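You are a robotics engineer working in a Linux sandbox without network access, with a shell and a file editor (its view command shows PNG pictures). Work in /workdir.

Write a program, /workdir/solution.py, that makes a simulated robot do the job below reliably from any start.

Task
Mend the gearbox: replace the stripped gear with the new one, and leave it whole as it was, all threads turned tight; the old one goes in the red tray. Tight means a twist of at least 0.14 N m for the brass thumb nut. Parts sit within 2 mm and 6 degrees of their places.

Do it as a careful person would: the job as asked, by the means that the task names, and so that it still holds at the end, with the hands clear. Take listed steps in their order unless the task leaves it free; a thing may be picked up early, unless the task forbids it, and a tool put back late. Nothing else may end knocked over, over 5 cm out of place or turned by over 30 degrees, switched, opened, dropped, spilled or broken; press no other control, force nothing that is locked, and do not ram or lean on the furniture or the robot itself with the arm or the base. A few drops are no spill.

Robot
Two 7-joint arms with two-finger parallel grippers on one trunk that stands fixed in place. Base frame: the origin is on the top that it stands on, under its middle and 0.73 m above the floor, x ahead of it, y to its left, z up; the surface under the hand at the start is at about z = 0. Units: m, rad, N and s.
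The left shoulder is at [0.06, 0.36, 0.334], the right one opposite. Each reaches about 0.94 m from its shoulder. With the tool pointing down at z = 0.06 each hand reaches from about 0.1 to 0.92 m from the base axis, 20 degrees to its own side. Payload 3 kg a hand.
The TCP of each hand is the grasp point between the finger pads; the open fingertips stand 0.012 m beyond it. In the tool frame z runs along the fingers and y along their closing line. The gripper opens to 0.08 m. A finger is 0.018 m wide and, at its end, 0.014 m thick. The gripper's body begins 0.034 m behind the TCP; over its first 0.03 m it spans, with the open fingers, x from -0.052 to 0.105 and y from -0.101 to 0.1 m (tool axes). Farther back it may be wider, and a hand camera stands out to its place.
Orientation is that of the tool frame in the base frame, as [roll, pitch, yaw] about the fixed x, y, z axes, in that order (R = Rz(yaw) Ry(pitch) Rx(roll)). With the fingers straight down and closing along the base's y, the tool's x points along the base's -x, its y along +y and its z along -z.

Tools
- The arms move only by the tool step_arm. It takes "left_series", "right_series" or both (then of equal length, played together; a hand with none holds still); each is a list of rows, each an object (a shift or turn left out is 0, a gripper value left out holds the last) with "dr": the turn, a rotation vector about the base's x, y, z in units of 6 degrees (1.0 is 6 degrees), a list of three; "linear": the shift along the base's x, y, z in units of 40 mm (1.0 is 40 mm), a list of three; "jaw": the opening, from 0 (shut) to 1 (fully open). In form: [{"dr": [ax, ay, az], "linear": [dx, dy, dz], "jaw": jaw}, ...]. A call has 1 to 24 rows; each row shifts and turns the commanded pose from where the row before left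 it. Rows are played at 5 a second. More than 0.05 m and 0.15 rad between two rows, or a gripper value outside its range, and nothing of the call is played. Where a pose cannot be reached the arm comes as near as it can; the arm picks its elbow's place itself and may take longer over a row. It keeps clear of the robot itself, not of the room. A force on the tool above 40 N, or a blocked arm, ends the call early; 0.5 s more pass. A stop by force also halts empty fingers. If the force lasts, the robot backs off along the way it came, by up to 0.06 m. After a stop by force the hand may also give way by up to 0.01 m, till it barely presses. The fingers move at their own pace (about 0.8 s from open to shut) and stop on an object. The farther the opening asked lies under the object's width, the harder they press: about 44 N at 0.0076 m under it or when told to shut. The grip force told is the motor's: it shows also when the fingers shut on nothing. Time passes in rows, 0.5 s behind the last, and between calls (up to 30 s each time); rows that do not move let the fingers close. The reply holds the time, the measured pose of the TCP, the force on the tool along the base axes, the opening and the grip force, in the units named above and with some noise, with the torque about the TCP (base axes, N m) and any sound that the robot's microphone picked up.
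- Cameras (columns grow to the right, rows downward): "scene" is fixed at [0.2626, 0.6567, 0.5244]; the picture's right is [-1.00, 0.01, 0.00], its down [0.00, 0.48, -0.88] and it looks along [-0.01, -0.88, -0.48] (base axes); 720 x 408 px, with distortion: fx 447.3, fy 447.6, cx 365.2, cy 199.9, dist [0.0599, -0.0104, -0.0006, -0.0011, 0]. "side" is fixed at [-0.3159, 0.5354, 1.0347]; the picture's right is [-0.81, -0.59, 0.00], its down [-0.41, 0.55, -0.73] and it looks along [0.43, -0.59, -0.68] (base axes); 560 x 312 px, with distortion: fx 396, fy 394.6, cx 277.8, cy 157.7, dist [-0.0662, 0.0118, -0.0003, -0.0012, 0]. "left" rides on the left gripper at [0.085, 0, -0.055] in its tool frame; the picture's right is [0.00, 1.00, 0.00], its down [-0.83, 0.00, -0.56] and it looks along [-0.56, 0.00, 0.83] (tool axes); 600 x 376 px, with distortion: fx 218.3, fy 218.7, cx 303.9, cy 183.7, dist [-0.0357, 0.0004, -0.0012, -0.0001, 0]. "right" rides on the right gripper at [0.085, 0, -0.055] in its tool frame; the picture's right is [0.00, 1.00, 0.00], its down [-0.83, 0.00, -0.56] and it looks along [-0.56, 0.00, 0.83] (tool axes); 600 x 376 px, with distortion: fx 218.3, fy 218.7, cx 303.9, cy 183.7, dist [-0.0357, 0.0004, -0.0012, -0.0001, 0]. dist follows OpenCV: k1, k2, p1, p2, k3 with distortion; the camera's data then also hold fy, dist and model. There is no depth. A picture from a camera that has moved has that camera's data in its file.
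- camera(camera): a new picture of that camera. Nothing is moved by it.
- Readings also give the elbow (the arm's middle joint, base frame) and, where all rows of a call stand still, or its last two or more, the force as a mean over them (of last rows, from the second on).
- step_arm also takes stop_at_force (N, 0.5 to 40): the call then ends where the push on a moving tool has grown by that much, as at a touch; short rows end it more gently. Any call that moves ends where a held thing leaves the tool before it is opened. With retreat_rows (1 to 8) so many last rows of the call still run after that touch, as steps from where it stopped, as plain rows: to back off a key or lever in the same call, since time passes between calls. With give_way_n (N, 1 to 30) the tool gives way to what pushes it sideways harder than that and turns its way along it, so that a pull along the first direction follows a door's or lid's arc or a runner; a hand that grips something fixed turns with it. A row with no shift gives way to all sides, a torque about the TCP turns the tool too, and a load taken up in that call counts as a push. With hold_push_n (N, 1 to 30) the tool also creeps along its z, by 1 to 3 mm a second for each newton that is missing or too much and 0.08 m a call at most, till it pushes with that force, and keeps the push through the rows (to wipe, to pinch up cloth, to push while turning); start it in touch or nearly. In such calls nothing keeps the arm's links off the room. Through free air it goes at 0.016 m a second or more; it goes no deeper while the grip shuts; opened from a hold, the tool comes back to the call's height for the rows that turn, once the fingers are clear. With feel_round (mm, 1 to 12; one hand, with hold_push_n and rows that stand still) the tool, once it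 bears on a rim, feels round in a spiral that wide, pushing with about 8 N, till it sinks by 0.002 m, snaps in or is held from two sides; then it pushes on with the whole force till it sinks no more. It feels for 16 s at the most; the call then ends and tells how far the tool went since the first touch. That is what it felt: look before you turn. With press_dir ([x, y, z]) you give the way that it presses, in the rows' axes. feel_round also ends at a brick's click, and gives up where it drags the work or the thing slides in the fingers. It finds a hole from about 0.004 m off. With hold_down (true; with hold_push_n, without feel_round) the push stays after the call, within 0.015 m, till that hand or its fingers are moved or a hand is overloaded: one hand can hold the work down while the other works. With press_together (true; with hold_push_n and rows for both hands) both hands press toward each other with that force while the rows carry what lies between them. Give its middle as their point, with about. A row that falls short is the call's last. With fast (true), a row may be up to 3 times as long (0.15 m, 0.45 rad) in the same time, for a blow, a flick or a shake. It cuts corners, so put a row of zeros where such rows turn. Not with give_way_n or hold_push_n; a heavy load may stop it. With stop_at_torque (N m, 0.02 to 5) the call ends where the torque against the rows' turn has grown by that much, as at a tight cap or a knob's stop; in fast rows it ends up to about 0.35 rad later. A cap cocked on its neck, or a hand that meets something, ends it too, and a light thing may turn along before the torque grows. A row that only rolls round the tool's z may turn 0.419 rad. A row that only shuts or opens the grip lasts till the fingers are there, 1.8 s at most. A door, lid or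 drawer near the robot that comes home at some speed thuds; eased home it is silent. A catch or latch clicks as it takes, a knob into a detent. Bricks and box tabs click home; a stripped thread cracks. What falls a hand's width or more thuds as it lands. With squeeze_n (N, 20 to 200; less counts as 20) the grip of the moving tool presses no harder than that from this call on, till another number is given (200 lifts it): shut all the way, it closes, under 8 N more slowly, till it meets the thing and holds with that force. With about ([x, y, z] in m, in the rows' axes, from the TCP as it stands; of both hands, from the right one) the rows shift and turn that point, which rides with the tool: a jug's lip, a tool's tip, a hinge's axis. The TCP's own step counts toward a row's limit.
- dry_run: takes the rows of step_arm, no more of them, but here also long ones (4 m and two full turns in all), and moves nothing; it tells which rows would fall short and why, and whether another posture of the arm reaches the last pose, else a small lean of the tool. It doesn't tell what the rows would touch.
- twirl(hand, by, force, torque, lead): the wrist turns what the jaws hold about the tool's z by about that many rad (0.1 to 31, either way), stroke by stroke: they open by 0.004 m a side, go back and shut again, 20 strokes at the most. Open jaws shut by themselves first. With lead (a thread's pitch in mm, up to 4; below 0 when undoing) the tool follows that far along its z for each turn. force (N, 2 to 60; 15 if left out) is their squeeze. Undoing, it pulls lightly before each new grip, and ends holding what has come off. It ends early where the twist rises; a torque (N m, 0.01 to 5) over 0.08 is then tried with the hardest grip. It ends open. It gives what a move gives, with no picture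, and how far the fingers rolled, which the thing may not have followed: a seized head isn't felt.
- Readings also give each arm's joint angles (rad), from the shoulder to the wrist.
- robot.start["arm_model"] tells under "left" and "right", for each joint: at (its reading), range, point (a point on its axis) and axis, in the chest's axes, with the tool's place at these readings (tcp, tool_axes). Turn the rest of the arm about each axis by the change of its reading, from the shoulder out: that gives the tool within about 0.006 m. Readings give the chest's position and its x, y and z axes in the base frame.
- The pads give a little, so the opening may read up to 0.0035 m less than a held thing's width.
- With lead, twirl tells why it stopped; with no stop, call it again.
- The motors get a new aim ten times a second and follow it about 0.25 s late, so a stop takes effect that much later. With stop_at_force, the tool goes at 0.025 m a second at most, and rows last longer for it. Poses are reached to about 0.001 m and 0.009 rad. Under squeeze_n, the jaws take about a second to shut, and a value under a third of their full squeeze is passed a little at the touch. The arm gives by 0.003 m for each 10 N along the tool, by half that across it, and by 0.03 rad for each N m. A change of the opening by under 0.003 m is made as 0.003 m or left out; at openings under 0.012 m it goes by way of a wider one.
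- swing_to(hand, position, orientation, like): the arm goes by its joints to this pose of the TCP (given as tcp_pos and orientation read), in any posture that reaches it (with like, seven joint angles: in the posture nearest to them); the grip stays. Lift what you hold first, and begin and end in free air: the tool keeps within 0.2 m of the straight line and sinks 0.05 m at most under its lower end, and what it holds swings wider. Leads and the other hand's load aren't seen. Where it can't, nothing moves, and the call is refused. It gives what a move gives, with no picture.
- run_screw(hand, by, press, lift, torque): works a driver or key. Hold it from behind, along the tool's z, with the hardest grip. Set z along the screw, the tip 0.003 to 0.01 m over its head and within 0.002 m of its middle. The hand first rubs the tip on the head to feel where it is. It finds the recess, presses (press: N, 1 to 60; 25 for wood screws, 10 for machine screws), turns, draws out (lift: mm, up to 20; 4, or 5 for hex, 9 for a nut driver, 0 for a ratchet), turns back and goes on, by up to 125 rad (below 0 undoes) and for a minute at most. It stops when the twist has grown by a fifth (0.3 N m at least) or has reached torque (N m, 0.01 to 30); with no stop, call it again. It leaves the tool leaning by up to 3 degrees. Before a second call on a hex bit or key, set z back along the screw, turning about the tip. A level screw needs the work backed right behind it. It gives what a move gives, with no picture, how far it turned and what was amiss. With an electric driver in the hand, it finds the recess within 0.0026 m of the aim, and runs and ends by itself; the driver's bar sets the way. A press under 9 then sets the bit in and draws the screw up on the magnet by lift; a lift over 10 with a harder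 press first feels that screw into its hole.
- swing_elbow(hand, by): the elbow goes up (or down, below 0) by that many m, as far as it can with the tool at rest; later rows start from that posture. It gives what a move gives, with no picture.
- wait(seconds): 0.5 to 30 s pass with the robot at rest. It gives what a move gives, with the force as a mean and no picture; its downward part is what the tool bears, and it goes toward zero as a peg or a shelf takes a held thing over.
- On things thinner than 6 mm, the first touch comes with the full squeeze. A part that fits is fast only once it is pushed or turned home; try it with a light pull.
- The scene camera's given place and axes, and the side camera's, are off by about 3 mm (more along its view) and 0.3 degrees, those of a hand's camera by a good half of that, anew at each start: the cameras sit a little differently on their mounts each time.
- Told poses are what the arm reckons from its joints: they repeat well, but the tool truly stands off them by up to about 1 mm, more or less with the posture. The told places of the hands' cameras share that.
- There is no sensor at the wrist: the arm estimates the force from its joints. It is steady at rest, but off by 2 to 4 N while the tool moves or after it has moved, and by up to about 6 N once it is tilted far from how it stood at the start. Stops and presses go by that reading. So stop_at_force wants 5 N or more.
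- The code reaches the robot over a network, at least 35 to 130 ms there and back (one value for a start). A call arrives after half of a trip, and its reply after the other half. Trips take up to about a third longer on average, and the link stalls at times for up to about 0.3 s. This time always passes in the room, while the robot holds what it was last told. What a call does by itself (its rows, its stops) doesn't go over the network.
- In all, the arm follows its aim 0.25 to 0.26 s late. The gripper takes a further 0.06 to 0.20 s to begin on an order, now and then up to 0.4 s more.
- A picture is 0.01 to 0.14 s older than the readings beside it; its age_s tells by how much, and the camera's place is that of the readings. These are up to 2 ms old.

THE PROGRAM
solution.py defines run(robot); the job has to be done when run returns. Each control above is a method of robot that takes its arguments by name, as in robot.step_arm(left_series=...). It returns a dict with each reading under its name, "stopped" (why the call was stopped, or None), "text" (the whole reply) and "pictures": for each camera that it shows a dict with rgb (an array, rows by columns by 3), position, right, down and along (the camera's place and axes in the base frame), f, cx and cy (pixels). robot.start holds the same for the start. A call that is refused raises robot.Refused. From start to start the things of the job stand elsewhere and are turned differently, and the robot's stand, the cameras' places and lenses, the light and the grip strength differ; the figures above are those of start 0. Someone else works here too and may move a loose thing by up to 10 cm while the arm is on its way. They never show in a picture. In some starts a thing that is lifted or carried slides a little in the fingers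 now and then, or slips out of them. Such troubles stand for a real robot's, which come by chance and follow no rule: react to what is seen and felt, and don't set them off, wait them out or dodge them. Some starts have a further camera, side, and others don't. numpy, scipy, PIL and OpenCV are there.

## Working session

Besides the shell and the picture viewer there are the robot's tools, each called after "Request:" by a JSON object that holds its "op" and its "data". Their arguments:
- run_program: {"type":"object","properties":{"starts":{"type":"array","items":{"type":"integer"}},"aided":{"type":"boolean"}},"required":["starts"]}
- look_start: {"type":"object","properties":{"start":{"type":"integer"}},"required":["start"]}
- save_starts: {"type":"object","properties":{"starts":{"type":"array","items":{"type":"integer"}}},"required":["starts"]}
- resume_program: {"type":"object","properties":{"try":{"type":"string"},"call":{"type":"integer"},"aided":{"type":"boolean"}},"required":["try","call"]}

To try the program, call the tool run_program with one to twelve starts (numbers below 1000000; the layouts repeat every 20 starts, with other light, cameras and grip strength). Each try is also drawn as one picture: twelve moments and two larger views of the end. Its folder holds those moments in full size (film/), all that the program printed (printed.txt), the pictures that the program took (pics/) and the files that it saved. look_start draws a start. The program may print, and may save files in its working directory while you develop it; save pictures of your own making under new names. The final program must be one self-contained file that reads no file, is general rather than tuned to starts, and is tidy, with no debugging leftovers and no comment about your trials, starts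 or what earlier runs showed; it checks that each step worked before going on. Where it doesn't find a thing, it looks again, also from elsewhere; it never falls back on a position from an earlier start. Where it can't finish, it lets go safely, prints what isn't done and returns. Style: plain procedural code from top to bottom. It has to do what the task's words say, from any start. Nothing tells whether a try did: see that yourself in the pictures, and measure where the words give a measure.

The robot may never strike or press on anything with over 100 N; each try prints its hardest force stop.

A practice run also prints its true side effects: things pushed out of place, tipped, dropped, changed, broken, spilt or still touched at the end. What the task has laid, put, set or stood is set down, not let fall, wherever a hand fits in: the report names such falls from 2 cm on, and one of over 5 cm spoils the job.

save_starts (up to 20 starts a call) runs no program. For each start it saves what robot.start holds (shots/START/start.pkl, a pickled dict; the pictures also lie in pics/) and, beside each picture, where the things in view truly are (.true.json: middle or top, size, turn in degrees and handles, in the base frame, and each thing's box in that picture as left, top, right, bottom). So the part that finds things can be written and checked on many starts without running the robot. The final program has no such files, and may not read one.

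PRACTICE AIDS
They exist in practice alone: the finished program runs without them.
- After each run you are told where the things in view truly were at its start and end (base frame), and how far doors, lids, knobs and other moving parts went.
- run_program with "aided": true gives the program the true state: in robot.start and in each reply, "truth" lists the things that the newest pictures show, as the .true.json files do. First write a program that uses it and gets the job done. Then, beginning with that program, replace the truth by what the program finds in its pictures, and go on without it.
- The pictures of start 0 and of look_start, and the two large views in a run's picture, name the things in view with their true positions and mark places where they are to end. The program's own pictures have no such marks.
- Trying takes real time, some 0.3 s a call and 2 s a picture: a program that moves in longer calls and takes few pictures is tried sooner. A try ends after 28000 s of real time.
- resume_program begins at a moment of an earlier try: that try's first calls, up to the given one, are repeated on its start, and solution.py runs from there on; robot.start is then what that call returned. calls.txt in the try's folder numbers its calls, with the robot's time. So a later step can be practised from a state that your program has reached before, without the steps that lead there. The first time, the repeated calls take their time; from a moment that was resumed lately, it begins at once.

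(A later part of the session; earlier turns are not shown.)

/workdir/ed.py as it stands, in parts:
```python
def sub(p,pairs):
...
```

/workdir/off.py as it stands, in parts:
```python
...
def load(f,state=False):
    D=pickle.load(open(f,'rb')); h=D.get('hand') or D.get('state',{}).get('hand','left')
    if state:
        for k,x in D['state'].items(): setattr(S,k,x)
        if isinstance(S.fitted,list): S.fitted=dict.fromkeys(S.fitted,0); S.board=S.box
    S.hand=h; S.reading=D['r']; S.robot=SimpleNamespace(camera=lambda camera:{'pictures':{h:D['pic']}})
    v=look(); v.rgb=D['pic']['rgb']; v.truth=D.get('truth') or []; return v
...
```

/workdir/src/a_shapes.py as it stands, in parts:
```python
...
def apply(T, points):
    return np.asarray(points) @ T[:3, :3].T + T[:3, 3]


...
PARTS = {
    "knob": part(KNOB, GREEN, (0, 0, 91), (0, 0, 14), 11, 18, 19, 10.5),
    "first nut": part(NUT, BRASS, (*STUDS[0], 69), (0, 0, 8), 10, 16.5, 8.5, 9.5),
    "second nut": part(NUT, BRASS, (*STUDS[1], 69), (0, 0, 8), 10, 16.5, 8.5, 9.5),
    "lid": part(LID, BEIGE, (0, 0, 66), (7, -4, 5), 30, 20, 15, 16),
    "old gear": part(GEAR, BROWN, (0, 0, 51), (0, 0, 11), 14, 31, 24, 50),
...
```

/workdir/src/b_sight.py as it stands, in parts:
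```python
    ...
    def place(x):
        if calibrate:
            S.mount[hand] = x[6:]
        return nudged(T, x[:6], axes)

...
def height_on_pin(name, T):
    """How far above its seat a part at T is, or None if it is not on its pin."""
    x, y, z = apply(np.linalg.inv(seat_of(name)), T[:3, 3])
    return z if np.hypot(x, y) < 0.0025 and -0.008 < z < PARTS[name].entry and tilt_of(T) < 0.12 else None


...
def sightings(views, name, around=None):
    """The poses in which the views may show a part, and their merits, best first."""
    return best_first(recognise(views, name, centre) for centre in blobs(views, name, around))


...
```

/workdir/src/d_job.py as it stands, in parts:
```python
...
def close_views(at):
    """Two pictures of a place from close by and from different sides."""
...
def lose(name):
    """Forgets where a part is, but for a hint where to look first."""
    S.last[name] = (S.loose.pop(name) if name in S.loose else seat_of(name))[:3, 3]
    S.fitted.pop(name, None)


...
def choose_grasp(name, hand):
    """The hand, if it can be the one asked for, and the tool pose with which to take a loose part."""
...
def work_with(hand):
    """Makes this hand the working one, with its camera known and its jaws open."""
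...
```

```bash
cd /workdir && cat src/c_motion.py
```

```text
# ---------------------------------------------------------------- moving

SIDE = {"left": 1, "right": -1}
SHOULDER = {hand: np.array([0.06, 0.36 * side]) for hand, side in SIDE.items()}
WRIST_RANGE = 2.6       # how far the hand may be turned from the middle of the wrist's range
SKYLINE = 0.135         # whatever is carried stays above this
GAPE = 0.038            # the opening with which the jaws come down round a part


def measured():
    rotation = Rotation.from_euler("xyz", S.reading[S.hand + "_orientation"]).as_matrix()
    return frame(S.reading[S.hand + "_tcp_pos"], rotation)


def opening():
    return S.reading[S.hand + "_gripper_width"]


def twist():
    return S.reading[S.hand + "_moment"][2]


def bearing(at, hand):
    dx, dy = np.asarray(at)[:2] - SHOULDER[hand]
    return np.arctan2(dy, dx)


def middle_yaw(at, hand=None):
    """The yaw of the hand that puts the wrist in the middle of its range."""
    hand = hand or S.hand
    return bearing(at, hand) - SIDE[hand] * np.pi / 4


def yaw_of(T, hand=None):
    middle = middle_yaw(T[:3, 3], hand)
    return middle + wrap(heading(T[:3, :3] @ DOWN) - middle)


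def row(shift=(0, 0, 0), rotation=(0, 0, 0)):
    return {"linear": [float(v / 0.04) for v in shift],
            "dr": [float(v / np.radians(6)) for v in rotation]}


def jaw_row(width):
    return {**row(), "jaw": float(width / 0.08)}


def rows_between(A, B, step=0.045, swing=0.14, hand=None):
    """Rows from one tool pose to another, turning the way that the wrist allows."""
    yaws = np.array([yaw_of(A, hand), yaw_of(B, hand)])
    tilts = np.array([Rotation.from_matrix(turn(-yaw * UP) @ T[:3, :3] @ DOWN).as_rotvec()
                      for yaw, T in zip(yaws, (A, B))])
    shift, tilting = B[:3, 3] - A[:3, 3], np.linalg.norm(tilts[1] - tilts[0])
    if np.linalg.norm(shift) < 0.0015 and np.abs(tilts).max() < 1e-4:
        swing = max(swing, 0.415)
    count = int(max(np.linalg.norm(shift) / step, (abs(yaws[1] - yaws[0]) + tilting) / swing)) + 1
    rotations = [turn((1 - s, s) @ yaws * UP) @ turn((1 - s, s) @ tilts)
                 for s in np.linspace(0, 1, count + 1)]
    return [row(shift / count, Rotation.from_matrix(b @ a.T).as_rotvec())
            for a, b in zip(rotations, rotations[1:])]


def check_grip():
    """Raises a setback if the held part is no longer between the fingers."""
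    if S.held and S.reading[S.hand + "_finger_force"] < 5:
        S.reading = S.robot.wait(seconds=1.5)
    if S.held and opening() < 0.008:
        name, S.held = S.held, None
        S.last[name] = measured()[:3, 3]
        raise Setback(f"the {name} slipped out of the fingers")


def play(rows, **options):
    """Plays rows with the working hand. Returns whether they were stopped."""
    for first in range(0, len(rows), 24):
        series = rows[first:first + 24]
        S.reading = S.robot.step_arm(**{S.hand + "_series": series}, **options)
        for each in series:
            step = np.r_[np.multiply(each["linear"], 0.04), np.multiply(each["dr"], np.radians(6))]
            S.aim[S.hand] = nudged(S.aim[S.hand], step)
        stopped = S.reading["stopped"]
        if stopped:
            S.aim[S.hand] = measured()
        check_grip()
        if stopped:
            return True
    return False


def shift(by, **options):
    return play([row(by)], **options)


def glide(goal, step=0.045, **options):
    return play(rows_between(S.aim[S.hand], goal, step), **options)


def set_jaws(width, **options):
    play([jaw_row(width)], **options)


def hand_points(width):
    """Points on the outside of the hand, in the tool's frame: fingers, body, camera and wrist."""
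    half = width / 2
    blocks = [(0.010, -0.010, half, half + 0.015, 0.0125), (0.011, -0.011, half, half + 0.020, -0.008),
              (0.012, -0.012, half, half + 0.032, -0.020), (0.036, -0.036, 0, 0.103, -0.030),
              (0.036, -0.036, 0, 0.103, -0.100), (0.107, -0.054, 0, 0.032, -0.031),
              (0.107, -0.054, 0, 0.045, -0.090), (0.065, -0.065, 0, 0.065, -0.140)]
    return np.array([(x, side * y, z) for x0, x1, y0, y1, z in blocks for side in (1, -1)
                     for x in np.linspace(x0, x1, int(abs(x1 - x0) / 0.012) + 2)
                     for y in np.linspace(y0, y1, int((y1 - y0) / 0.012) + 2)])


def waypoints(start, goal):
    """The way from one pose to another, over everything that stands on the table."""
    points = hand_points(GAPE)
    if S.held:
        points = np.vstack([points, apply(S.grip, PARTS[S.held].corners)])
    safe = SKYLINE - min((points @ T[2, :3]).min() for T in (start, goal))
    return [start, raised(start, max(0, safe - start[2, 3])), raised(goal, max(0, safe - goal[2, 3])), goal]


def trust_reading():
    """In free air: keeps the reckoned aim from drifting away from where the hand is."""
    at = measured()[:3, 3]
    S.aim[S.hand] = frame(at + np.clip(S.aim[S.hand][:3, 3] - at, -0.0004, 0.0004), S.aim[S.hand][:3, :3])


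def straighten():
    """If the elbow has wandered to one side, rises and swings it back to the top."""
    angles = S.reading[S.hand + "_joint angles"]
    if abs(angles[2]) < 0.5:
        return
    goal = raised(waypoints(S.aim[S.hand], S.aim[S.hand])[1], 0.03)
    glide(goal)
    side, toward = SIDE[S.hand], bearing(goal[:3, 3], S.hand)
    like = [-side * toward, angles[1], 0, angles[3], 0, angles[5], side * (yaw_of(goal) - toward)]
    try:
        S.reading = S.robot.swing_to(hand=S.hand, position=goal[:3, 3].tolist(), like=list(map(float, like)),
                                     orientation=Rotation.from_matrix(goal[:3, :3]).as_euler("xyz").tolist())
    except S.robot.Refused:
        return
    S.aim[S.hand] = measured() if S.reading["stopped"] else goal
    check_grip()


def travel(goal):
    """Takes the hand through free air to a pose."""
    for _ in range(3):
        way = [S.aim[S.hand], goal]
        if np.abs(way[0] - goal)[:2, 3].max() > 0.008 or np.abs(way[0] - goal)[:3, :3].max() > 0.1:
            straighten()
            way = waypoints(S.aim[S.hand], goal)
        legs = [rows_between(A, B) for A, B in zip(way, way[1:]) if not np.allclose(A, B, atol=1e-5)]
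        play([each for leg in legs for each in [row()] + leg][1:])
        miss = np.abs(measured() - goal)
        if miss[:3, 3].max() < 0.003 and miss.max() < 0.03:
            trust_reading()
            return
        S.aim[S.hand] = measured()
    raise Setback("the hand did not get where it was sent")


def in_reach(goal, hand):
    """Whether a hand could travel to a pose and its arm follow."""
    way = waypoints(S.aim[hand], goal)
    rows = [each for A, B in zip(way, way[1:]) for each in rows_between(A, B, 0.2, 0.6, hand)]
    try:
        return "fall short" not in S.robot.dry_run(**{hand + "_series": rows[:24]})["text"]
    except S.robot.Refused:
        return False


def settle(goal):
    """Works off what friction leaves of a move."""
    for _ in range(4):
        miss = goal[:3, 3] - measured()[:3, 3]
        if np.linalg.norm(miss[:2]) < 0.0007 and abs(miss[2]) < 0.0008:
            break
        shift(0.6 * miss)
    trust_reading()


def rest():
    """Takes the working hand over to its own side, and up out of the other one's way."""
    (x, y, z), side = S.aim[S.hand][:3, 3], SIDE[S.hand]
    travel(tool_at([x, side * max(side * y, 0.1), max(z, 0.31)], 0))
    travel(tool_at([0.5, 0.36 * side, 0.56], 0))


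# ---------------------------------------------------------------- finding room

def height_map(but=None, reserved=()):
    """How high things stand on each cell of the map."""
    heights = np.zeros(MAP.shape[:2], np.float32)
    bodies = [apply(T, body.corners) for shape, T in [([PLANK], S.board), *surroundings(but), *reserved]
              for body in shape]
    if S.tray is not None:
        bodies += [apply(S.tray, bulk(oblong(*wall), 9, 32).corners) for wall in
                   ((-61, -56, -51, 51), (56, 61, -51, 51), (-61, 61, -51, -46), (-61, 61, 46, 51))]
    for corners in sorted(bodies, key=lambda corners: corners[:, 2].max()):
        cells = np.round((corners[:, :2] - MAP[0, 0]) / CELL).astype(np.int32)
        cv2.fillConvexPoly(heights, cv2.convexHull(cells[:, ::-1].copy()), float(corners[:, 2].max()))
    return heights


def on_map(values, points):
    cells = np.round((points[..., :2] - MAP[0, 0]) / CELL).astype(int)
    return values[np.clip(cells[..., 0], 0, len(values) - 1), np.clip(cells[..., 1], 0, values.shape[1] - 1)]


def roominess(heights, poses):
    """For each tool pose: 0 where the hand would touch something, 1 if it is tight, up to 3 if free."""
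    points = np.einsum("nij,pj->npi", poses[:, :3, :3], hand_points(GAPE)) + poses[:, None, :3, 3]
    room = 0
    for margin in (0.003, 0.008, 0.016):
        disc = cv2.getStructuringElement(cv2.MORPH_ELLIPSE, (2 * round(margin / CELL) + 1,) * 2)
        leaflet = np.minimum((points[..., 0] + margin - S.back) / 0.73, 0.27)
        floor = np.maximum(on_map(cv2.dilate(heights, disc), points), leaflet)
        room = room + (points[..., 2] > floor + 0.001).all(1)
    return room


def first_in_reach(options, costs, hands=None):
    """The index of the cheapest of the tool poses that its hand can reach."""
    straighten()
    hands = hands or [S.hand] * len(options)
    failed = []
    for k in np.argsort(costs, kind="stable"):
        if costs[k] == np.inf or len(failed) == 60:
            break
        if any(hand == hands[k] and np.allclose(T[:3, 3], options[k][:3, 3], atol=0.02)
               and np.allclose(T, options[k], atol=0.2) for hand, T in failed):
            continue
        if in_reach(options[k], hands[k]):
            return k
        failed.append((hands[k], options[k]))
    raise Setback("there is no way to reach the place")
```

```bash
cd /workdir && sed -n 1,330p src/d_job.py
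```

```text
# ---------------------------------------------------------------- looking for things

SURVEYS = ((0.36, -0.10), (0.36, -0.24), (0.36, 0.08), (0.28, -0.10))


def survey(x, y):
    """Two pictures of the table from high above."""
    views = []
    for dy in (0.06, -0.04):
        travel(tool_at([x, y + dy, 0.30], 0, 0.45))
        views.append(look())
    return views


def find_gearbox():
    """Searches the table for the gearbox. Returns the pictures that show it."""
    for x, y in SURVEYS:
        views = survey(x, y)
        for _, T in find_pattern(views, BLUE, 0.016, plate_pattern):
            T, quality = locate(views, gearbox(), T, [0.01, 0.01, 0, 0, 0, 0.1], in_hand(views[0]),
                                reaches=(8, 6, 4, 3, 2))
            if quality > 0.5:
                S.box = T
                return views
    raise Setback("the gearbox was not found")


def calibrate(views=()):
    """Looks at the gearbox from all sides, which also tells how the camera sits on the hand."""
    at, views = S.box[:3, 3] + 0.15 * UP, list(views)
    for offset in (2.2, 0.7, -0.8, -2.3):
        travel(tool_at(at, middle_yaw(at) + offset))
        views.append(look())
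    T, quality = locate(views, gearbox(), S.box, [0.005, 0.005, 0.0005, 0, 0, 0.03],
                        reaches=(8, 6, 4, 3, 2, 2, 2), calibrate=True)
    if quality < 0.45:
        S.mount[S.hand] = np.zeros(6)
        find_gearbox()
        raise Setback("the gearbox is not where it was seen")
    S.box = T
    S.calibrated.add(S.hand)


def check_gearbox():
    """Measures the gearbox anew from where the hand is. Returns the picture."""
    view = look()
    T, quality = locate([view], gearbox(), S.box, [0.003, 0.003, 0, 0, 0, 0.03], in_hand(view))
    if quality < 0.4:
        find_gearbox()
        raise Setback("the gearbox is not where it was seen")
    S.box = T
    return view


def see_tray(views):
    """Returns whether the pictures show the red tray, and notes its place."""
    score, T = find_pattern(views, RED, 0.022, tray_pattern)[0]
    S.tray = T if score > 0.45 else None
    return S.tray is not None


def find_tray():
    if not any(see_tray(survey(x, y)) for x, y in ((0.36, S.box[1, 3] + 0.15), *SURVEYS)):
        raise Setback("the red tray was not found")


def close_views(at):
    """Two pictures of a place from close by and from different sides."""
    ways = np.array([(offset, lean, height) for offset in np.linspace(-2.4, 2.4, 13)
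                     for lean in (0, -0.3, 0.4) for height in (0.085, 0.125, 0.165)])
    options = np.array([tool_at([*at[:2], height], middle_yaw(at) + offset, lean)
                        for offset, lean, height in ways])
    room = roominess(height_map() + 0.035, options)
    costs = np.where(room > 1, 0.1 * abs(ways[:, 0] - 1) + 3 * abs(ways[:, 1]) + 20 * ways[:, 2], np.inf)
    views = []
    for _ in range(2):
        k = first_in_reach(options, costs)
        travel(options[k])
        views.append(look())
        costs = costs + 5 * (abs(wrap(ways[:, 0] - ways[k, 0])) < 1.5)
    return views


def settled(T):
    """A pose that was seen, made upright and put on the table or the board if it is nearly so."""
    if tilt_of(T) > 0.12:
        return T
    T = frame(T[:3, 3], turn(heading(T[:3, :3]) * UP))
    for level in (S.box[2, 3], S.box[2, 3] + BOARD):
        if abs(T[2, 3] - level) < 0.0025:
            return raised(T, level - T[2, 3])
    return T


def inspect(name, at, otherwise=()):
    """Looks closely for a part about a place. Returns whether it is there, and notes how it lies."""
    try:
        views = close_views(at)
    except Setback:
        views = otherwise
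    for T, merit in sightings(views, name, at) if views else []:
        if merit > 1.15:
            if height_on_pin(name, T) is None:
                S.loose[name] = settled(T)
            else:
                S.fitted[name] = max(0, height_on_pin(name, T))
            return True
    return False


def search(name, views=()):
    """Looks for a part that is not accounted for: where it last was, then all over the table."""
    if not S.held:
        set_jaws(0.08)
    if name in S.last and inspect(name, S.last.pop(name)):
        return
    for place in [None] * bool(views) + list(SURVEYS):
        views = survey(*place) if place else views
        for T, merit in sightings(views, name):
            if merit > 0.9 and inspect(name, apply(T, PARTS[name].middle), views):
                return
    raise Setback(f"the {name} was not found")


def lose(name):
    """Forgets where a part is, but for a hint where to look first."""
    S.last[name] = (S.loose.pop(name) if name in S.loose else seat_of(name))[:3, 3]
    S.fitted.pop(name, None)


def still_there(name, view):
    """Measures a loose part anew. Returns whether it is where it was last seen."""
    T, quality = locate_part([view], name, S.loose[name], [0.003, 0.003, 0.0004, 0, 0, 0.05])
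    if quality > 0.35 and quality + coverage([view], name, T) > 0.65:
        S.loose[name] = T
        return True
    lose(name)
    return False


def shows(view, name):
    """Whether most of a loose part should show in a view."""
    part, T = PARTS[name], S.loose[name]
    points, _ = outline(view, [(part.shape, T)], surroundings(name) + in_hand(view))
    return len(points) > 50 and in_picture(view, project(view, apply(T, part.corners))).all()


def check_seated(name):
    """Looks whether a part that has just been let go sits in its place."""
    seat = seat_of(name)
    T, quality = locate_part([look()], name, seat, [0.0004, 0.0004, 0.003, 0.01, 0.01, 0])
    if quality < 0.35 or np.linalg.norm(T[:3, 3] - seat[:3, 3]) > 0.0018:
        lose(name)
        raise Setback(f"the {name} does not sit in its place")
    S.fitted[name] = 0


# ---------------------------------------------------------------- taking and setting down

WORK_YAW = -np.pi / 3       # of the hand over the spindle, in the gearbox's frame
LEANS = (-0.45, 0.75)       # how far the hand can lean when it is down at the table


def close_on(name, T):
    """Shuts the jaws on the part that stands at T."""
    set_jaws(0, squeeze_n=200)
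    if not 0.01 < opening() < 0.03:
        set_jaws(GAPE)
        glide(raised(S.aim[S.hand], 0.04), 0.01)
        lose(name)
        raise Setback(f"the jaws did not get hold of the {name}")
    S.grip = np.linalg.inv(measured()) @ T
    S.grip[1, 3] = 0


def now_holding(name):
    S.held = name
    S.loose.pop(name, None)
    S.fitted.pop(name, None)


def let_go():
    """Opens the jaws round what they hold, without a push, and rises from it."""
    S.held = None
    glide(measured())
    set_jaws(GAPE)
    glide(raised(S.aim[S.hand], 0.035), 0.02)


def come_down(goal, name):
    """Lowers the open jaws round a part."""
    travel(raised(goal, 0.035))
    if glide(goal, 0.005, stop_at_force=12):
        glide(raised(S.aim[S.hand], 0.04), 0.01)
        lose(name)
        raise Setback(f"the hand met something on its way to the {name}")
    settle(goal)


def grasps(name, hand):
    """Ways to take a loose part: pairs of a tool pose and a cost.

    A square grip is best. Next come those in which the hand can set the part down upright.
    """
    part, T = PARTS[name], S.loose[name]
    axis, middle = T[:3, 2], middle_yaw(T[:3, 3], hand)
    offsets = np.linspace(-WRIST_RANGE, WRIST_RANGE, 27)
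    if np.hypot(*axis[:2]) > 0.2:
        offsets = wrap(np.arctan2(axis[1], axis[0]) - middle + np.array([0, np.pi]))
    ground, outside = apply(T, part.corners)[:, 2].min(), hand_points(GAPE)
    for yaw in middle + offsets:
        cost = 0.3 * abs(wrap(yaw - heading(T[:3, :3]) - WORK_YAW) if name in ("lid", "knob") else yaw - middle)
        square = np.arctan2(axis[:2] @ [np.cos(yaw), np.sin(yaw)], axis[2])
        if LEANS[0] < square < LEANS[1]:
            yield tool_at(apply(T, part.grip * UP), yaw, square), cost
        for lean in (LEANS[0], -0.3, 0, 0.3, 0.55, LEANS[1]):
            tool = tool_at(apply(T, part.waist * UP), yaw, lean) @ frame(-0.005 * UP)
            lift = max(0, ground + 0.002 - apply(tool, outside)[:, 2].min())
            slant = wrap(lean - square)
            if lift < 0.006:
                yield raised(tool, lift), cost + 3 + abs(slant) + 6 * abs(slant - np.clip(slant, *LEANS))


def choose_grasp(name, hand):
    """The hand, if it can be the one asked for, and the tool pose with which to take a loose part."""
    hands, options, costs = zip(*((each, tool, cost + 3.5 * (each != hand))
                                  for each in SIDE for tool, cost in grasps(name, each)))
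    room = roominess(height_map(name), np.array(options))
    k = first_in_reach(options, np.where(room > 0, costs - 0.6 * room, np.inf), hands)
    return hands[k], options[k]


def work_with(hand):
    """Makes this hand the working one, with its camera known and its jaws open."""
    if hand != S.hand:
        rest()
        S.hand = hand
    if hand not in S.calibrated:
        calibrate()
    set_jaws(GAPE)


def pick(name, hand):
    """Takes a loose part, if it can with the hand asked for."""
    hand, goal = choose_grasp(name, hand)
    work_with(hand)
    grasp = np.linalg.inv(S.loose[name]) @ goal
    travel(raised(goal, 0.06))
    if not still_there(name, look()):
        raise Setback(f"the {name} is not where it was seen")
    come_down(S.loose[name] @ grasp, name)
    if not still_there(name, look()):
        glide(raised(S.aim[S.hand], 0.04), 0.01)
        raise Setback(f"the {name} is not between the jaws")
    close_on(name, S.loose[name])
    now_holding(name)
    glide(raised(S.aim[S.hand], 0.02), 0.01)


def slant_of(grip):
    """The lean of the hand at which a part held in this way is upright."""
    return np.arctan2(grip[0, 2], -grip[2, 2])


def held_squarely(view):
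    """Looks at the held part. Returns whether it sits as it was taken, straight under the hand."""
    name, before = S.held, S.grip
    spread = [0.002, 0.0005, 0.0003, 0, 0.05, 0.03 * (name == "lid")]
    T, quality = locate_part([view], name, view.tool @ before, spread, axes=view.tool[:3, :3])
    seen = np.linalg.inv(view.tool) @ T
    moved = np.linalg.norm((seen - before) @ [*PARTS[name].middle, 1])
    if quality < 0.35:
        return False
    if moved > 0.0015 or abs(slant_of(seen)) > 0.08:
        S.grip = seen
        return False
    if name == "lid":
        S.grip = frame(before[:3, 3], seen[:3, :3])
    return True


def standing_pose(name, grip):
    """The tool pose, about the origin, that stands a held part as upright as the hand can."""
    slant, outside = slant_of(grip), hand_points(GAPE)
    for lean in sorted([slant, *np.arange(-0.6, 0.9, 0.05)], key=lambda lean: abs(wrap(lean - slant))):
        tool = tool_at([0, 0, 0], 0, lean)
        lowest = apply(tool @ grip, PARTS[name].corners)[:, 2].min()
        if apply(tool, outside)[:, 2].min() > lowest + 0.0015:
            return frame(-np.r_[(tool @ grip)[:2, 3], lowest]) @ tool
    raise Setback(f"the {name} cannot be set down as it is held")


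def spot_options(name, grip, reserved):
    """Tool poses that would stand a part, held in this way, on the board, and their costs."""
    heights, pose = height_map(reserved=reserved), standing_pose(name, grip)
    gaps = distance_transform_edt(heights < BOARD + 0.003) * CELL
    options, costs = [], []
    for x in np.arange(-0.065, 0.09, 0.015):
        for y in np.arange(-0.315, -0.09, 0.015):
            spot = apply(S.board, [x, y, BOARD])
            cramped = max(0, 0.23 - np.linalg.norm(spot[:2] - SHOULDER["right"]))
            for offset in np.linspace(-WRIST_RANGE, WRIST_RANGE, 19) if on_map(gaps, spot) > 0.028 else []:
                options.append(frame(spot, turn((middle_yaw(spot) + offset) * UP)) @ pose)
                costs.append(40 * cramped + 5 * np.hypot(x, y) + 0.15 * abs(offset))
    if not options:
        raise Setback(f"there is no room to set the {name} down")
    options = np.array(options)
    parts = options @ grip
    footprints = np.einsum("nij,pj->npi", parts[:, :3, :3], PARTS[name].corners[::2]) + parts[:, None, :3, 3]
    gap = on_map(gaps, footprints).min(1)
    on_board = within(apply(np.linalg.inv(S.board), footprints)[..., :2], -84, 104, -330, 0).all(1)
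    room = roominess(heights, options) * on_board * (gap > 0.018)
    return options, np.where(room > 0, costs - 0.5 * room + 100 * np.maximum(0, 0.04 - gap), np.inf)


def choose_spot():
    """The tool pose at which the held part would stand free on the board, leaving room for the lid."""
    reserved = []
    if "lid" in S.fitted and "new gear" not in S.fitted:
        grip = np.linalg.inv(tool_at(PARTS["lid"].grip * UP, WORK_YAW))
        options, costs = spot_options("lid", grip, [])
        reserved = [(LID, options[costs.argmin()] @ grip)]
    options, costs = spot_options(S.held, S.grip, reserved)
    return options[first_in_reach(options, costs)]


def stand(goal):
    """Lowers the held part until it stands, about at the goal, and lets it go."""
    name = S.held
    travel(raised(goal, 0.02))
```

```bash
cd /workdir && sed -n 330,640p src/d_job.py; cat src/z_debug.py; cat lg.sh mk.sh ed.py off.py
```

```text
    travel(raised(goal, 0.02))
    for _ in range(3):
        if not glide(raised(goal, -0.014), 0.003, stop_at_force=6) or measured()[2, 3] < goal[2, 3] + 0.002:
            break
    T = frame(measured()[:3, 3], goal[:3, :3]) @ S.grip
    S.loose[name] = settled(raised(T, goal[2, 3] - measured()[2, 3]))
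    let_go()
    if not still_there(name, look()):
        search(name)


def set_down():
    """Stands the held part on a free spot of the board."""
    for _ in range(4):
        goal, slant = choose_spot(), slant_of(S.grip)
        travel(raised(goal, 0.07))
        view = look()
        held_squarely(view)
        near = [other for other, T in S.loose.items() if np.linalg.norm((T - goal)[:2, 3]) < 0.13]
        gone = [other for other in near if shows(view, other) and not still_there(other, view)]
        for other in gone:
            search(other)
        if not gone and abs(slant_of(S.grip) - slant) < 0.2:
            return stand(goal)
    raise Setback(f"no spot for the {S.held} stayed free")


# ---------------------------------------------------------------- the gearbox's parts

STROKE = np.radians(300)    # a whole number of the nut's flutes, so that the jaws land on the same flats
THREAD = 0.006              # how far a nut runs down its stud
FEED = 0.001 * STROKE / (2 * np.pi)


def work_pose(name, height=0.0, turned=0.0):
    """The tool pose that grips a part on its pin; for a nut, at the start of a stroke that tightens."""
    at = apply(seat_of(name), (PARTS[name].grip + height) * UP)
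    if "nut" in name:
        return tool_at(at, middle_yaw(at) + STROKE / 2 - turned)
    return tool_at(at, heading(S.box[:3, :3]) + WORK_YAW + np.pi * (S.hand == "right"))


def roll_rows(angle, swing=0.415):
    """Rows that turn a nut and follow its thread."""
    count = int(abs(angle) / swing) + 1
    return [row(FEED * angle / STROKE / count * UP, angle / count * UP)] * count


def swing_jaws(goal):
    """Opens the jaws round a nut and brings them to the start of a stroke."""
    play([jaw_row(0.031)] + rows_between(S.aim[S.hand], frame(S.aim[S.hand][:3, 3], goal[:3, :3])))
    settle(goal)


def unscrew(name):
    """Turns a nut until it can be lifted, and ends holding it."""
    for _ in range(14):
        close_on(name, raised(seat_of(name), S.fitted[name]))
        play(roll_rows(STROKE))
        S.fitted[name] = min(THREAD, S.fitted[name] + FEED)
        if S.fitted[name] > 0.9 * THREAD:
            before = measured()[2, 3]
            shift(0.003 * UP)
            if measured()[2, 3] > before + 0.0018:
                return
            shift(-0.003 * UP)
        swing_jaws(work_pose(name, S.fitted[name], STROKE))
    glide(raised(S.aim[S.hand], 0.04), 0.01)
    raise Setback(f"the {name} does not come off")


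def take_off(name, hand):
    """Takes a part off the gearbox, and ends holding it."""
    work_with(hand)
    travel(work_pose(name, 0.05, STROKE))
    check_gearbox()
    come_down(work_pose(name, S.fitted[name], STROKE), name)
    if "nut" in name:
        unscrew(name)
    else:
        close_on(name, raised(seat_of(name), S.fitted[name]))
    now_holding(name)
    for _ in range(9 if name == "knob" else 0):
        before = measured()[2, 3]
        shift(0.0015 * UP)
        if measured()[2, 3] > before + 0.0012:
            break
    clear = work_pose(name, PARTS[name].entry + 0.008)[2, 3]
    if glide(raised(S.aim[S.hand], clear - S.aim[S.hand][2, 3]), 0.004):
        let_go()
        lose(name)
        raise Setback(f"the {name} is stuck")


def take(name, hand):
    """Takes a part from wherever it is."""
    if name not in S.fitted and name not in S.loose:
        search(name)
    (take_off if name in S.fitted else pick)(name, hand)


def hold(name, hand):
    """Gets a part squarely into a hand, setting it down and taking it anew as often as needed."""
    for _ in range(5):
        if S.held == name and S.hand == hand and held_squarely(look()):
            return
        if S.held:
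            set_down()
        take(name, hand)
    raise Setback(f"the {name} could not be taken squarely")


def sink(goal, entry):
    """Lowers the held part over its pin until it is stopped. Returns how far above the goal that is."""
    glide(raised(goal, entry + 0.008), 0.01)
    trust_reading()
    while measured()[2, 3] > goal[2, 3] + entry + 0.0025 and S.aim[S.hand][2, 3] > goal[2, 3] + entry - 0.002:
        miss = goal[:2, 3] - measured()[:2, 3]
        shift([*(0.6 * miss * (np.abs(miss) > 0.00025)), -0.001])
    while True:
        height = measured()[2, 3] - goal[2, 3]
        lag = measured()[2, 3] - S.aim[S.hand][2, 3]
        if lag > (0.002 if height < 0.002 else 0.004) or height < -0.005:
            return height
        step = 0.004 if 0.005 < height < entry - 0.005 and lag < 0.0015 else 0.0015
        if shift(-step * UP):
            return height


def seated_pose(name):
    """The tool pose that puts the held part in its seat."""
    goal = seat_of(name) @ np.linalg.inv(S.grip)
    if name == "lid" or name == "knob" and abs(yaw_of(goal) - middle_yaw(goal[:3, 3])) < WRIST_RANGE:
        return goal
    rotation = work_pose(name)[:3, :3]
    return frame(seat_of(name)[:3, 3] - rotation @ S.grip[:3, 3], rotation)


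def thread_on(name):
    """Brings the held part down its pin: to its seat, or a nut to the start of its thread."""
    stop = THREAD if "nut" in name else 0
    entry = PARTS[name].entry - stop
    travel(raised(seated_pose(name), stop + entry + 0.012))
    if not held_squarely(check_gearbox()):
        set_down()
        raise Setback(f"the {name} slid in the fingers")
    goal = raised(seated_pose(name), stop)
    for x, y, yaw in ((0, 0, 0), (1.5, 0, 0), (-1.5, 0, 0), (0, 1.5, 0.015), (0, -1.5, -0.015)):
        tried = nudged(goal, np.array([x * MM, y * MM, 0, 0, 0, yaw * (name == "lid")]), goal[:3, :3])
        if sink(tried, entry) < (0.0018 if stop else 0.003):
            S.held, S.fitted[name] = None, stop
            return
    glide(raised(goal, entry + 0.012), 0.005)
    set_down()
    raise Setback(f"the {name} does not go on its pin")


def press_knob():
    """Pushes the knob home in small steps, until it snaps."""
    for _ in range(9):
        if "heard" in S.reading["text"] or S.reading[S.hand + "_contact_force"][2] > 34:
            break
        shift(-0.0012 * UP)


def tighten(name):
    """Turns a nut that has run down, with the full grip. Returns whether the wrist felt it go tight."""
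    swing_jaws(work_pose(name, 0, STROKE / 2))
    play(roll_rows(-0.05))
    slack = twist()
    set_jaws(0, squeeze_n=200)
    for _ in range(18):
        play(roll_rows(-0.05))
        if twist() - slack > 0.3:
            break
    loaded = twist()
    set_jaws(0.031)
    return loaded - max(slack, twist()) > 0.24


def screw_down(name):
    """Turns a nut down its thread, stroke by stroke, until it is tight."""
    for _ in range(16):
        if S.fitted[name] > 1.5 * FEED:
            play([jaw_row(0)] + roll_rows(-STROKE), squeeze_n=20)
        else:
            set_jaws(0, squeeze_n=30)
            if play(roll_rows(-STROKE, 0.22), stop_at_torque=0.15) and tighten(name):
                return
        S.fitted[name] = max(0, S.fitted[name] - FEED)
        swing_jaws(work_pose(name, S.fitted[name]))
    let_go()
    lose(name)
    raise Setback(f"the {name} does not get tight")


# ---------------------------------------------------------------- the job

def get_bearings(name):
    """Finds the gearbox, the tray and the new gear."""
    views = find_gearbox()
    calibrate(views)
    S.board, S.back = S.box, S.box[0, 3] + 0.118
    see_tray(views)
    search(name, views)


def lay_aside(name):
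    """Takes a part off the gearbox and stands it on the board."""
    for _ in range(4):
        if S.held:
            set_down()
        if name in S.loose and tilt_of(S.loose[name]) < 0.12 and S.loose[name][2, 3] < BOARD + 0.003:
            return
        take(name, "left")
    raise Setback(f"the {name} does not stay standing")


def in_tray(name):
    if name not in S.loose or S.tray is None:
        return False
    return within(apply(np.linalg.inv(S.tray) @ S.loose[name], PARTS[name].middle)[:2], -50, 50, -42, 42)


def discard(name):
    """Stands a part in the red tray."""
    if not S.held:
        work_with("right")
    if S.tray is None:
        find_tray()
    if S.held != name and name not in S.fitted and name not in S.loose:
        search(name)
    if in_tray(name):
        return
    hold(name, "right")
    at, offsets = apply(S.tray, 0.013 * UP), np.linspace(-2, 2, 21)
    options = np.array([frame(at, turn((middle_yaw(at) + offset) * UP)) @ standing_pose(name, S.grip)
                        for offset in offsets])
    room = roominess(height_map(), options)
    goal = options[first_in_reach(options, np.where(room > 0, 0.5 * abs(offsets) - room, np.inf))]
    travel(raised(goal, 0.12))
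    if not see_tray([look()]) or np.linalg.norm(S.tray[:2, 3] - at[:2]) > 0.015:
        raise Setback("the red tray is not where it was seen")
    stand(goal)
    if not in_tray(name):
        raise Setback(f"the {name} is not in the tray")


def put_on(name):
    """Puts a part in its place on the gearbox."""
    hold(name, "left")
    thread_on(name)
    if name == "knob":
        press_knob()
    if "nut" in name:
        screw_down(name)
    let_go()
    check_seated(name)


STEPS = (
    (get_bearings, "new gear", "find the gearbox and the new gear"),
    (lay_aside, "knob", "pull the knob off"),
    (lay_aside, "first nut", "undo the first nut"),
    (lay_aside, "second nut", "undo the second nut"),
    (lay_aside, "lid", "lift the lid off"),
    (discard, "old gear", "put the old gear in the red tray"),
    (put_on, "new gear", "put the new gear in"),
    (put_on, "lid", "put the lid on"),
    (put_on, "first nut", "tighten the first nut"),
    (put_on, "second nut", "tighten the second nut"),
    (put_on, "knob", "press the knob on"),
)


def persist(step, *arguments):
    """Tries a step until it works out. Returns whether it did."""
    for _ in range(6):
        try:
            step(*arguments)
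            return True
        except (Setback, S.robot.Refused) as reason:
            print(f"Setback: {reason}.")
    return False


def run(robot):
    S.robot, S.reading = robot, robot.start
    S.aim, S.mount, S.whites, S.calibrated = {}, {}, {}, set()
    S.box = S.tray = S.held = S.grip = None
    S.fitted = dict.fromkeys(["old gear", "lid", "first nut", "second nut", "knob"], 0)
    S.loose, S.last = {}, {}
    for S.hand in SIDE:
        S.aim[S.hand], S.mount[S.hand], S.whites[S.hand] = measured(), np.zeros(6), []
    persist(rest)
    S.hand = "left"
    for number, (step, name, _) in enumerate(STEPS):
        if not persist(step, name):
            print("Not done: " + "; ".join(words for _, _, words in STEPS[number:]) + ".")
            break
    else:
        print("The gearbox is mended, and the old gear is in the red tray.")
    persist(lambda: S.held and set_down())
    persist(rest)


# ================================================================ practice-only logging
import pickle as _pk, time as _tm, traceback as _tb
_D = SimpleNamespace(depth=0, n=0, truth=[])
def _f(x):
    if isinstance(x, np.ndarray) and x.shape == (4, 4):
        R = x[:3, :3] if x[2, 2] > -0.3 else x[:3, :3] @ DOWN
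        return '<%.1f %.1f %.1f y%.3f t%.3f%s>' % (*(x[:3, 3] * 1e3), heading(R), np.arccos(np.clip(R[2, 2], -1, 1)), '' if x[2, 2] > -0.3 else 'v')
    if isinstance(x, (float, np.floating)): return '%.4g' % x
    if isinstance(x, (tuple, list)): return '(' + ' '.join(_f(a) for a in x[:6]) + ')'
    if isinstance(x, np.ndarray): return str(np.round(x * 1e3, 1).tolist()) if x.size < 8 else '[]'
    if isinstance(x, SimpleNamespace): return '#%s' % getattr(x, 'n', '')
    return str(x)[:40]
def _log(*a): print('%6.1f' % S.reading['time_s'], '.' * _D.depth, *a, flush=True)
def _wrap(name, enter=True, nargs=3):
    g = globals()
    if name not in g: return
    f = g[name]
    def w(*a, **k):
        if enter: _log(name, *[_f(x) for x in a[:nargs]])
        _D.depth += 1; t = _tm.process_time()
        try: r = f(*a, **k)
        finally: _D.depth -= 1
        t = _tm.process_time() - t
        if r is not None or not enter: _log(name, *([] if enter else [_f(x) for x in a[:nargs]]), '->', _f(r), 'cpu %.1f' % t if t > 1 else '')
        return r
    g[name] = w
_look = look
def look():
    real = S.robot.camera; got = {}
    class R:
        def camera(self, **k): got['r'] = real(**k); return got['r']
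    robot, S.robot = S.robot, R()
    try: v = _look()
    finally: S.robot = robot
    _D.n += 1; v.n = _D.n; T = got['r'].get('truth') or []; _D.truth = T
    st = {k: getattr(S, k, None) for k in ('hand', 'box', 'tray', 'held', 'grip', 'fitted', 'loose', 'mount', 'back', 'board', 'whites', 'last')}
    _pk.dump(dict(pic=got['r']['pictures'][S.hand], r={k: x for k, x in S.reading.items() if k not in ('pictures', 'truth')}, truth=T, state=st), open('v%03d.pkl' % _D.n, 'wb'))
    short = lambda t: '%s%s y%s t%s' % (t['name'].split()[-1] if 'strip' not in t['name'] else 'old', [round(c * 1e3) for c in t['centre']], t.get('yaw'), t.get('tilt'))
    near = [short(t) for t in T if 'centre' in t and any(k in t['name'] for k in ('gear', 'nut', 'knob')) and 'leaf' not in t['name'] and np.linalg.norm(np.array(t['centre']) - v.tool[:3, 3]) < 0.075]
    _log('look', v.n, _f(v.tool), 'w %.1f' % (opening() * 1e3), 'held %s %s' % (S.held, _f(v.tool @ S.grip)) if S.held else '', *near)
    return v
_locate = locate
def locate(views, pieces, T, spread, *a, **k):
    r = _locate(views, pieces, T, spread, *a, **k)
    if not getattr(_D, 'quiet', 0): _log('  fit', _f(T), '->', _f(r), _f(S.mount[S.hand]) if k.get('calibrate') else '')
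    return r
_recognise = recognise
def recognise(*a):
    _D.quiet = 1
    try: r = _recognise(*a)
    finally: _D.quiet = 0
    _log('  recognise', a[1], _f(a[2]), '->', _f(r)); return r
_play = play
def play(rows, **k):
    try: return _play(rows, **k)
    finally:
        r = S.reading; x = [l[:90] for l in r['text'].split('\n') if not l.startswith(('left', 'right', 'chest', 'time_s', 'stops so far'))]
        if x or _D.verbose: _log('    play', len(rows), _f(measured()), 'lag %.1f' % (1e3 * (measured()[2, 3] - S.aim[S.hand][2, 3])), 'F', r[S.hand + '_contact_force'], 'M', twist(), 'w %.1f' % (opening() * 1e3), r[S.hand + '_finger_force'], *x)
_D.verbose = 0
def _loud(name):
    g = globals()
    if name not in g: return
    f = g[name]
    def w(*a, **k):
        _D.verbose += 1
        try: return f(*a, **k)
        finally: _D.verbose -= 1
    g[name] = w
for _n in 'sink press_knob tighten screw_down take_off stand'.split(): _loud(_n)
for _n in 'find_gearbox calibrate find_tray search inspect take_off pick set_down unscrew thread_on sink press_knob screw_down tighten stand rest check_seated'.split(): _wrap(_n)
for _n in 'choose_grasp choose_spot blobs held_squarely still_there in_reach see_tray'.split(): _wrap(_n, False)
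_persist = persist
def persist(step, *name):
    _log('=====', step.__name__, *name); return _persist(step, *name)
_straighten = straighten
def straighten():
    a = S.reading[S.hand + '_joint angles']; _straighten(); b = S.reading[S.hand + '_joint angles']
    if abs(a[2]) >= 0.5: _log('straighten', a, '->', b, S.reading['stopped'])
_run = run
def run(robot):
    try: _run(robot)
    except Exception:
        _tb.print_exc(); raise
    finally: print('\n'.join([' ' * 150] * 12))
#!/bin/bash
# lg.sh run from to [all]
awk -v a=${2:-0} -v b=${3:-9999} '{ if ($1+0>0) t=$1+0; if (t>=a && t<=b && NF) print }' runs/$1/printed.txt | sed 's/hardest press of base, trunk or arm so far/PRESS/; s/stopped in row \([0-9]*\) ([a-z]* hand): /STOP\1 /; s/the force on the tool changed by as much.*/force/; s/  */ /g' | { if [ -n "$4" ]; then cat; else grep -v -E ' play [0-9]+ <.*[0-9]$| play .*PRESS: [0-9]+ N$|in_reach.*True'; fi; } | cut -c1-${W:-200}
#!/bin/bash
cd /workdir; cat src/a_shapes.py src/b_sight.py src/c_motion.py src/d_job.py > solution.py
for f in "$@"; do cat src/$f.py >> solution.py; done
python3 -c "import runpy; runpy.run_path('solution.py')" && wc -l solution.py
def sub(p,pairs):
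    p='/workdir/src/'+p+'.py'; s=open(p).read()
    for a,b in pairs:
        if isinstance(a,tuple):
            assert s.count(a[0])==1,(p,a,s.count(a[0]))
            i=s.index(a[0]); j=s.index(a[1],i+1) if a[1] else len(s); s=s[:i]+b+s[j:]
        else:
            assert s.count(a)==1,(p,a,s.count(a)); s=s.replace(a,b)
    open(p,'w').write(s)
"""offline helpers: exec the clean sources, load saved views"""
import pickle,glob,sys,time
exec(''.join(open(f'/workdir/src/{f}.py').read() for f in ('a_shapes','b_sight','c_motion','d_job')))
np.set_printoptions(suppress=True,precision=2,linewidth=160)
S.mount={'left':np.zeros(6),'right':np.zeros(6)}; S.box=S.tray=S.held=S.grip=None; S.loose={}; S.fitted=dict.fromkeys(["old gear","lid","first nut","second nut","knob"],0); S.whites={'left':[],'right':[]}; S.last={}; S.hand='left'; S.back=0.371; S.calibrated=set()
def load(f,state=False):
    D=pickle.load(open(f,'rb')); h=D.get('hand') or D.get('state',{}).get('hand','left')
    if state:
        for k,x in D['state'].items(): setattr(S,k,x)
        if isinstance(S.fitted,list): S.fitted=dict.fromkeys(S.fitted,0); S.board=S.box
    S.hand=h; S.reading=D['r']; S.robot=SimpleNamespace(camera=lambda camera:{'pictures':{h:D['pic']}})
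    v=look(); v.rgb=D['pic']['rgb']; v.truth=D.get('truth') or []; return v
def F(x):
    return '<%.1f %.1f %.1f y%.3f t%.3f>' % (*(x[:3,3]*1e3),heading(x[:3,:3]),tilt_of(x))
def draw(v,pieces,at=None,half=55,sc=5,blockers=()):
    im=cv2.resize((255*(v.rgb[...,::-1]/255.)**0.7).astype(np.uint8),None,fx=sc,fy=sc,interpolation=cv2.INTER_CUBIC)
    if pieces:
        for q in project(v,outline(v,pieces,blockers)[0]): cv2.circle(im,tuple(np.round((q+0.5)*sc-0.5).astype(int)),1,(0,0,255),-1)
    if at is not None:
        c=np.clip(project(v,np.array(at)),half,np.array([600,376])-half); a=((c-half)*sc).astype(int); im=im[a[1]:a[1]+2*half*sc,a[0]:a[0]+2*half*sc]
    return im[::-1,::-1].copy()
def sheet(ims,cols,f='/tmp/a.png'):
    ims=list(ims)+[0*ims[0]]*(-len(ims)%cols); cv2.imwrite(f,np.vstack([np.hstack(ims[i:i+cols]) for i in range(0,len(ims),cols)]))
TN={'lid':'gearbox lid','knob':'swing knob','new gear':'gear','old gear':'stripped gear','first nut':'brass thumb nut','second nut':'brass thumb nut'}
def true_poses(v,name):
    out=[]
    for t in v.truth:
        if t['name']==TN[name] and 'centre' in t:
            c=np.array(t['centre']); R=turn(np.radians((t.get('yaw') or 0)+90)*UP)
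            off={'lid':[0.010,-0.011,0.0105],'knob':[0,0,0.0128],'new gear':[0,0,0.016],'old gear':[0,0,0.016]}.get(name,[0,0,0.007])
            out.append((frame(c-R@off,R),t.get('tilt') or 0))
    return out
def sil(v,name,T):
    mask=np.zeros(v.tint.shape[:2],np.uint8)
    for body in PARTS[name].shape: cv2.fillConvexPoly(mask, cv2.convexHull(np.clip(project(v, apply(T, body.corners)),-1000,2000).astype(np.int32)), 1)
    return mask
```

```bash
cd /workdir && grep -h straighten runs/017_*/printed.txt | cut -c1-200 | head -40; ls runs | tail; cat runs/017_start13/calls.txt | tail -5; python3 - <<'E'
import pickle,glob
f=glob.glob('shots/0/start.pkl')[0]
D=pickle.load(open(f,'rb'))
print(D['arm_model'])
E
```

```text
  14.7 . straighten [0.539, 0.208, 0.625, 2.386, -0.223, 0.599, -1.429] -> [1.066, 0.101, 0.112, 2.382, -0.024, 0.66, -1.562] None
  34.8 .. straighten [0.674, 0.998, 0.822, 1.534, -0.831, 0.986, 1.244] -> [0.616, 0.869, 0.92, 1.539, -0.744, 1.114, 1.208] None
  35.8 .. straighten [0.616, 0.869, 0.92, 1.539, -0.744, 1.114, 1.208] -> [0.607, 0.827, 0.941, 1.527, -0.709, 1.155, 1.189] None
  42.3 .. straighten [0.569, 1.126, 1.007, 1.513, -1.031, 1.1, -0.281] -> [0.517, 1.005, 1.112, 1.52, -0.942, 1.218, -0.312] None
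  51.2 . straighten [0.518, 1.007, 1.112, 1.52, -0.941, 1.22, -0.312] -> [0.503, 0.988, 1.159, 1.503, -0.93, 1.274, -0.319] None
  68.6 .. straighten [-0.049, 0.607, 1.185, 2.334, -0.867, 0.766, 0.721] -> [1.628, 0.101, -0.45, 2.386, 0.07, 0.665, 0.084] None
 255.5 .. straighten [1.815, 0.382, -0.52, 2.295, 0.367, 0.541, 1.573] -> [1.257, 0.157, 0.012, 2.295, 0.002, 0.691, 1.829] None
 274.8 . straighten [0.716, 0.665, 0.529, 1.998, -0.56, 0.623, -2.735] -> [1.105, 0.347, 0.15, 2.032, -0.07, 0.768, -3.054] None
 321.3 . straighten [0.342, -0.375, 0.717, 2.95, 0.49, 0.534, 1.18] -> [0.89, -0.414, 0.049, 2.955, 0.028, 0.599, 1.496] None
 336.9  straighten [1.34, -0.297, -0.508, 2.962, -0.33, 0.463, -0.941] -> [0.922, -0.471, 0.0, 2.944, 0.003, 0.663, -1.173] None
 134.5 .. straighten [1.766, 0.288, -0.695, 2.482, 0.417, 0.468, 1.538] -> [1.517, 0.019, -0.501, 2.487, 0.019, 0.635, 1.82] None
 137.1 . straighten [1.517, 0.019, -0.501, 2.487, 0.019, 0.635, 1.82] -> [1.216, -0.045, -0.202, 2.468, -0.01, 0.717, 1.843] None
 288.6 . straighten [0.559, -0.202, 0.501, 2.836, 0.206, 0.497, 1.37] -> [0.934, -0.281, 0.089, 2.829, 0.045, 0.595, 1.485] None
 521.8 . straighten [0.353, -0.093, 0.564, 2.224, 0.41, 1.314, 0.733] -> [1.203, -0.117, -0.269, 2.19, 0.335, 1.351, 0.822] None
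  15.7 . straighten [0.503, -0.201, 0.576, 2.831, 0.234, 0.492, 1.244] -> [0.993, -0.271, 0.038, 2.826, 0.016, 0.586, 1.4] None
  29.2 .. straighten [1.585, -0.209, -0.613, 2.833, -0.255, 0.492, -2.908] -> [1.045, -0.272, -0.019, 2.826, -0.007, 0.586, -3.082] None
 155.6 .. straighten [1.868, 0.084, -0.942, 2.754, 0.166, 0.344, 1.721] -> [0.632, -0.204, 0.264, 2.745, 0.096, 0.593, 1.765] None
 433.3 . straighten [1.094, -0.483, -0.579, 3.0, -0.464, 0.611, -0.012] -> [0.642, -0.541, 0.003, 2.995, -0.002, 0.693, -0.325] None
 450.1 .. straighten [2.456, 0.49, -1.422, 2.913, 1.299, 0.508, -1.944] -> [0.887, -0.525, -0.293, 3.03, -0.246, 0.637, -0.909] None
014_start0
015_start0
015_start13
015_start7
016_start0
016_start13
016_start6
017_start0
017_start13
017_start6
768 691.1 s dry_run
769 692.6 s step_arm
770 692.7 s camera
771 695.2 s step_arm
772 698.6 s step_arm
{'left': {'at': [0.56165, -0.03124, 0.12479, 1.93679, 0.00419, 1.23674, 0.68539], 'range': [[-2.86234, 2.86234], [-1.72788, 1.72788], [-2.86234, 2.86234], [0.10472, 3.03687], [-2.86234, 2.86234], [-0.57596, 3.12414], [-3.64774, 2.07694]], 'point': [[0.06, 0.36, 0.0], [0.06, 0.36, 0.0], [0.0516, 0.3653, 0.3159], [0.1154, 0.313, 0.3184], [0.417, 0.0661, 0.2701], [0.417, 0.0661, 0.2701], [0.4851, 0.0105, 0.163]], 'axis': [[0.0, 0.0, -1.0], [0.5326, 0.8464, 0.0], [0.0265, -0.0167, -0.9995], [0.6338, 0.7735, 0.0039], [-0.7313, 0.5976, 0.3288], [0.6328, 0.7744, -0.0001], [0.0008, -0.0006, 1.0]], 'slides': [False, False, False, False, False, False, False], 'tcp': [0.485, 0.0105, 0.063], 'tool_axes': [[-1.0, -0.0002, 0.0008], [-0.0002, 1.0, 0.0006], [-0.0008, 0.0006, -1.0]]}, 'right': {'at': [-0.14957, -0.68906, -0.00663, 2.6529, -0.00506, 1.1781, -0.15219], 'range': [[-2.86234, 2.86234], [-1.72788, 1.72788], [-2.86234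, 2.86234], [0.10472, 3.03687], [-2.86234, 2.86234], [-0.57596, 3.12414], [-3.64774, 2.07694]], 'point': [[0.06, -0.36, 0.0], [0.06, -0.36, 0.0], [-0.1387, -0.3301, 0.2439], [-0.0758, -0.3401, 0.2964], [0.306, -0.3993, 0.2255], [0.306, -0.3993, 0.2255], [0.3929, -0.4127, 0.1185]], 'axis': [[0.0, 0.0, 1.0], [0.149, 0.9888, 0.0], [-0.6287, 0.0947, 0.7719], [0.154, 0.9881, 0.0042], [0.913, -0.1407, -0.383], [0.1521, 0.9884, -0.0004], [-0.0004, -0.0004, -1.0]], 'slides': [False, False, False, False, False, False, False], 'tcp': [0.3929, -0.4128, 0.0185], 'tool_axes': [[-1.0, 0.0005, 0.0004], [0.0005, 1.0, -0.0004], [-0.0004, -0.0004, -1.0]]}}
```

```bash
cd /workdir && python3 - <<'E'
exec(open('/workdir/ed.py').read())
sub('c_motion',[("WRIST_RANGE = 2.6 ","WRIST_RANGE = 2.7 ")])
sub('d_job',[
(("def inspect(name, at, otherwise=()):","            if height_on_pin(name, T) is None:"),
'''def inspect(name, at):
    """Looks closely for a part about a place. Returns whether it is there, and notes how it lies."""
    try:
        views = close_views(at)
    except Setback:
        return False
    for T, merit in sightings(views, name, at):
        if merit > 1.3:
'''),
("if merit > 0.9 and inspect(name, apply(T, PARTS[name].middle), views):","if merit > 1.0 and inspect(name, apply(T, PARTS[name].middle)):"),
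("cost + 3.5 * (each != hand))","cost + 20 * (each != hand))"),
("""    hand, goal = choose_grasp(name, hand)
    work_with(hand)
""","""    try:
        hand, goal = choose_grasp(name, hand)
    except Setback:
        lose(name)
        raise
    work_with(hand)
"""),
])
E
./mk.sh z_debug
```

```text
1507 solution.py
```

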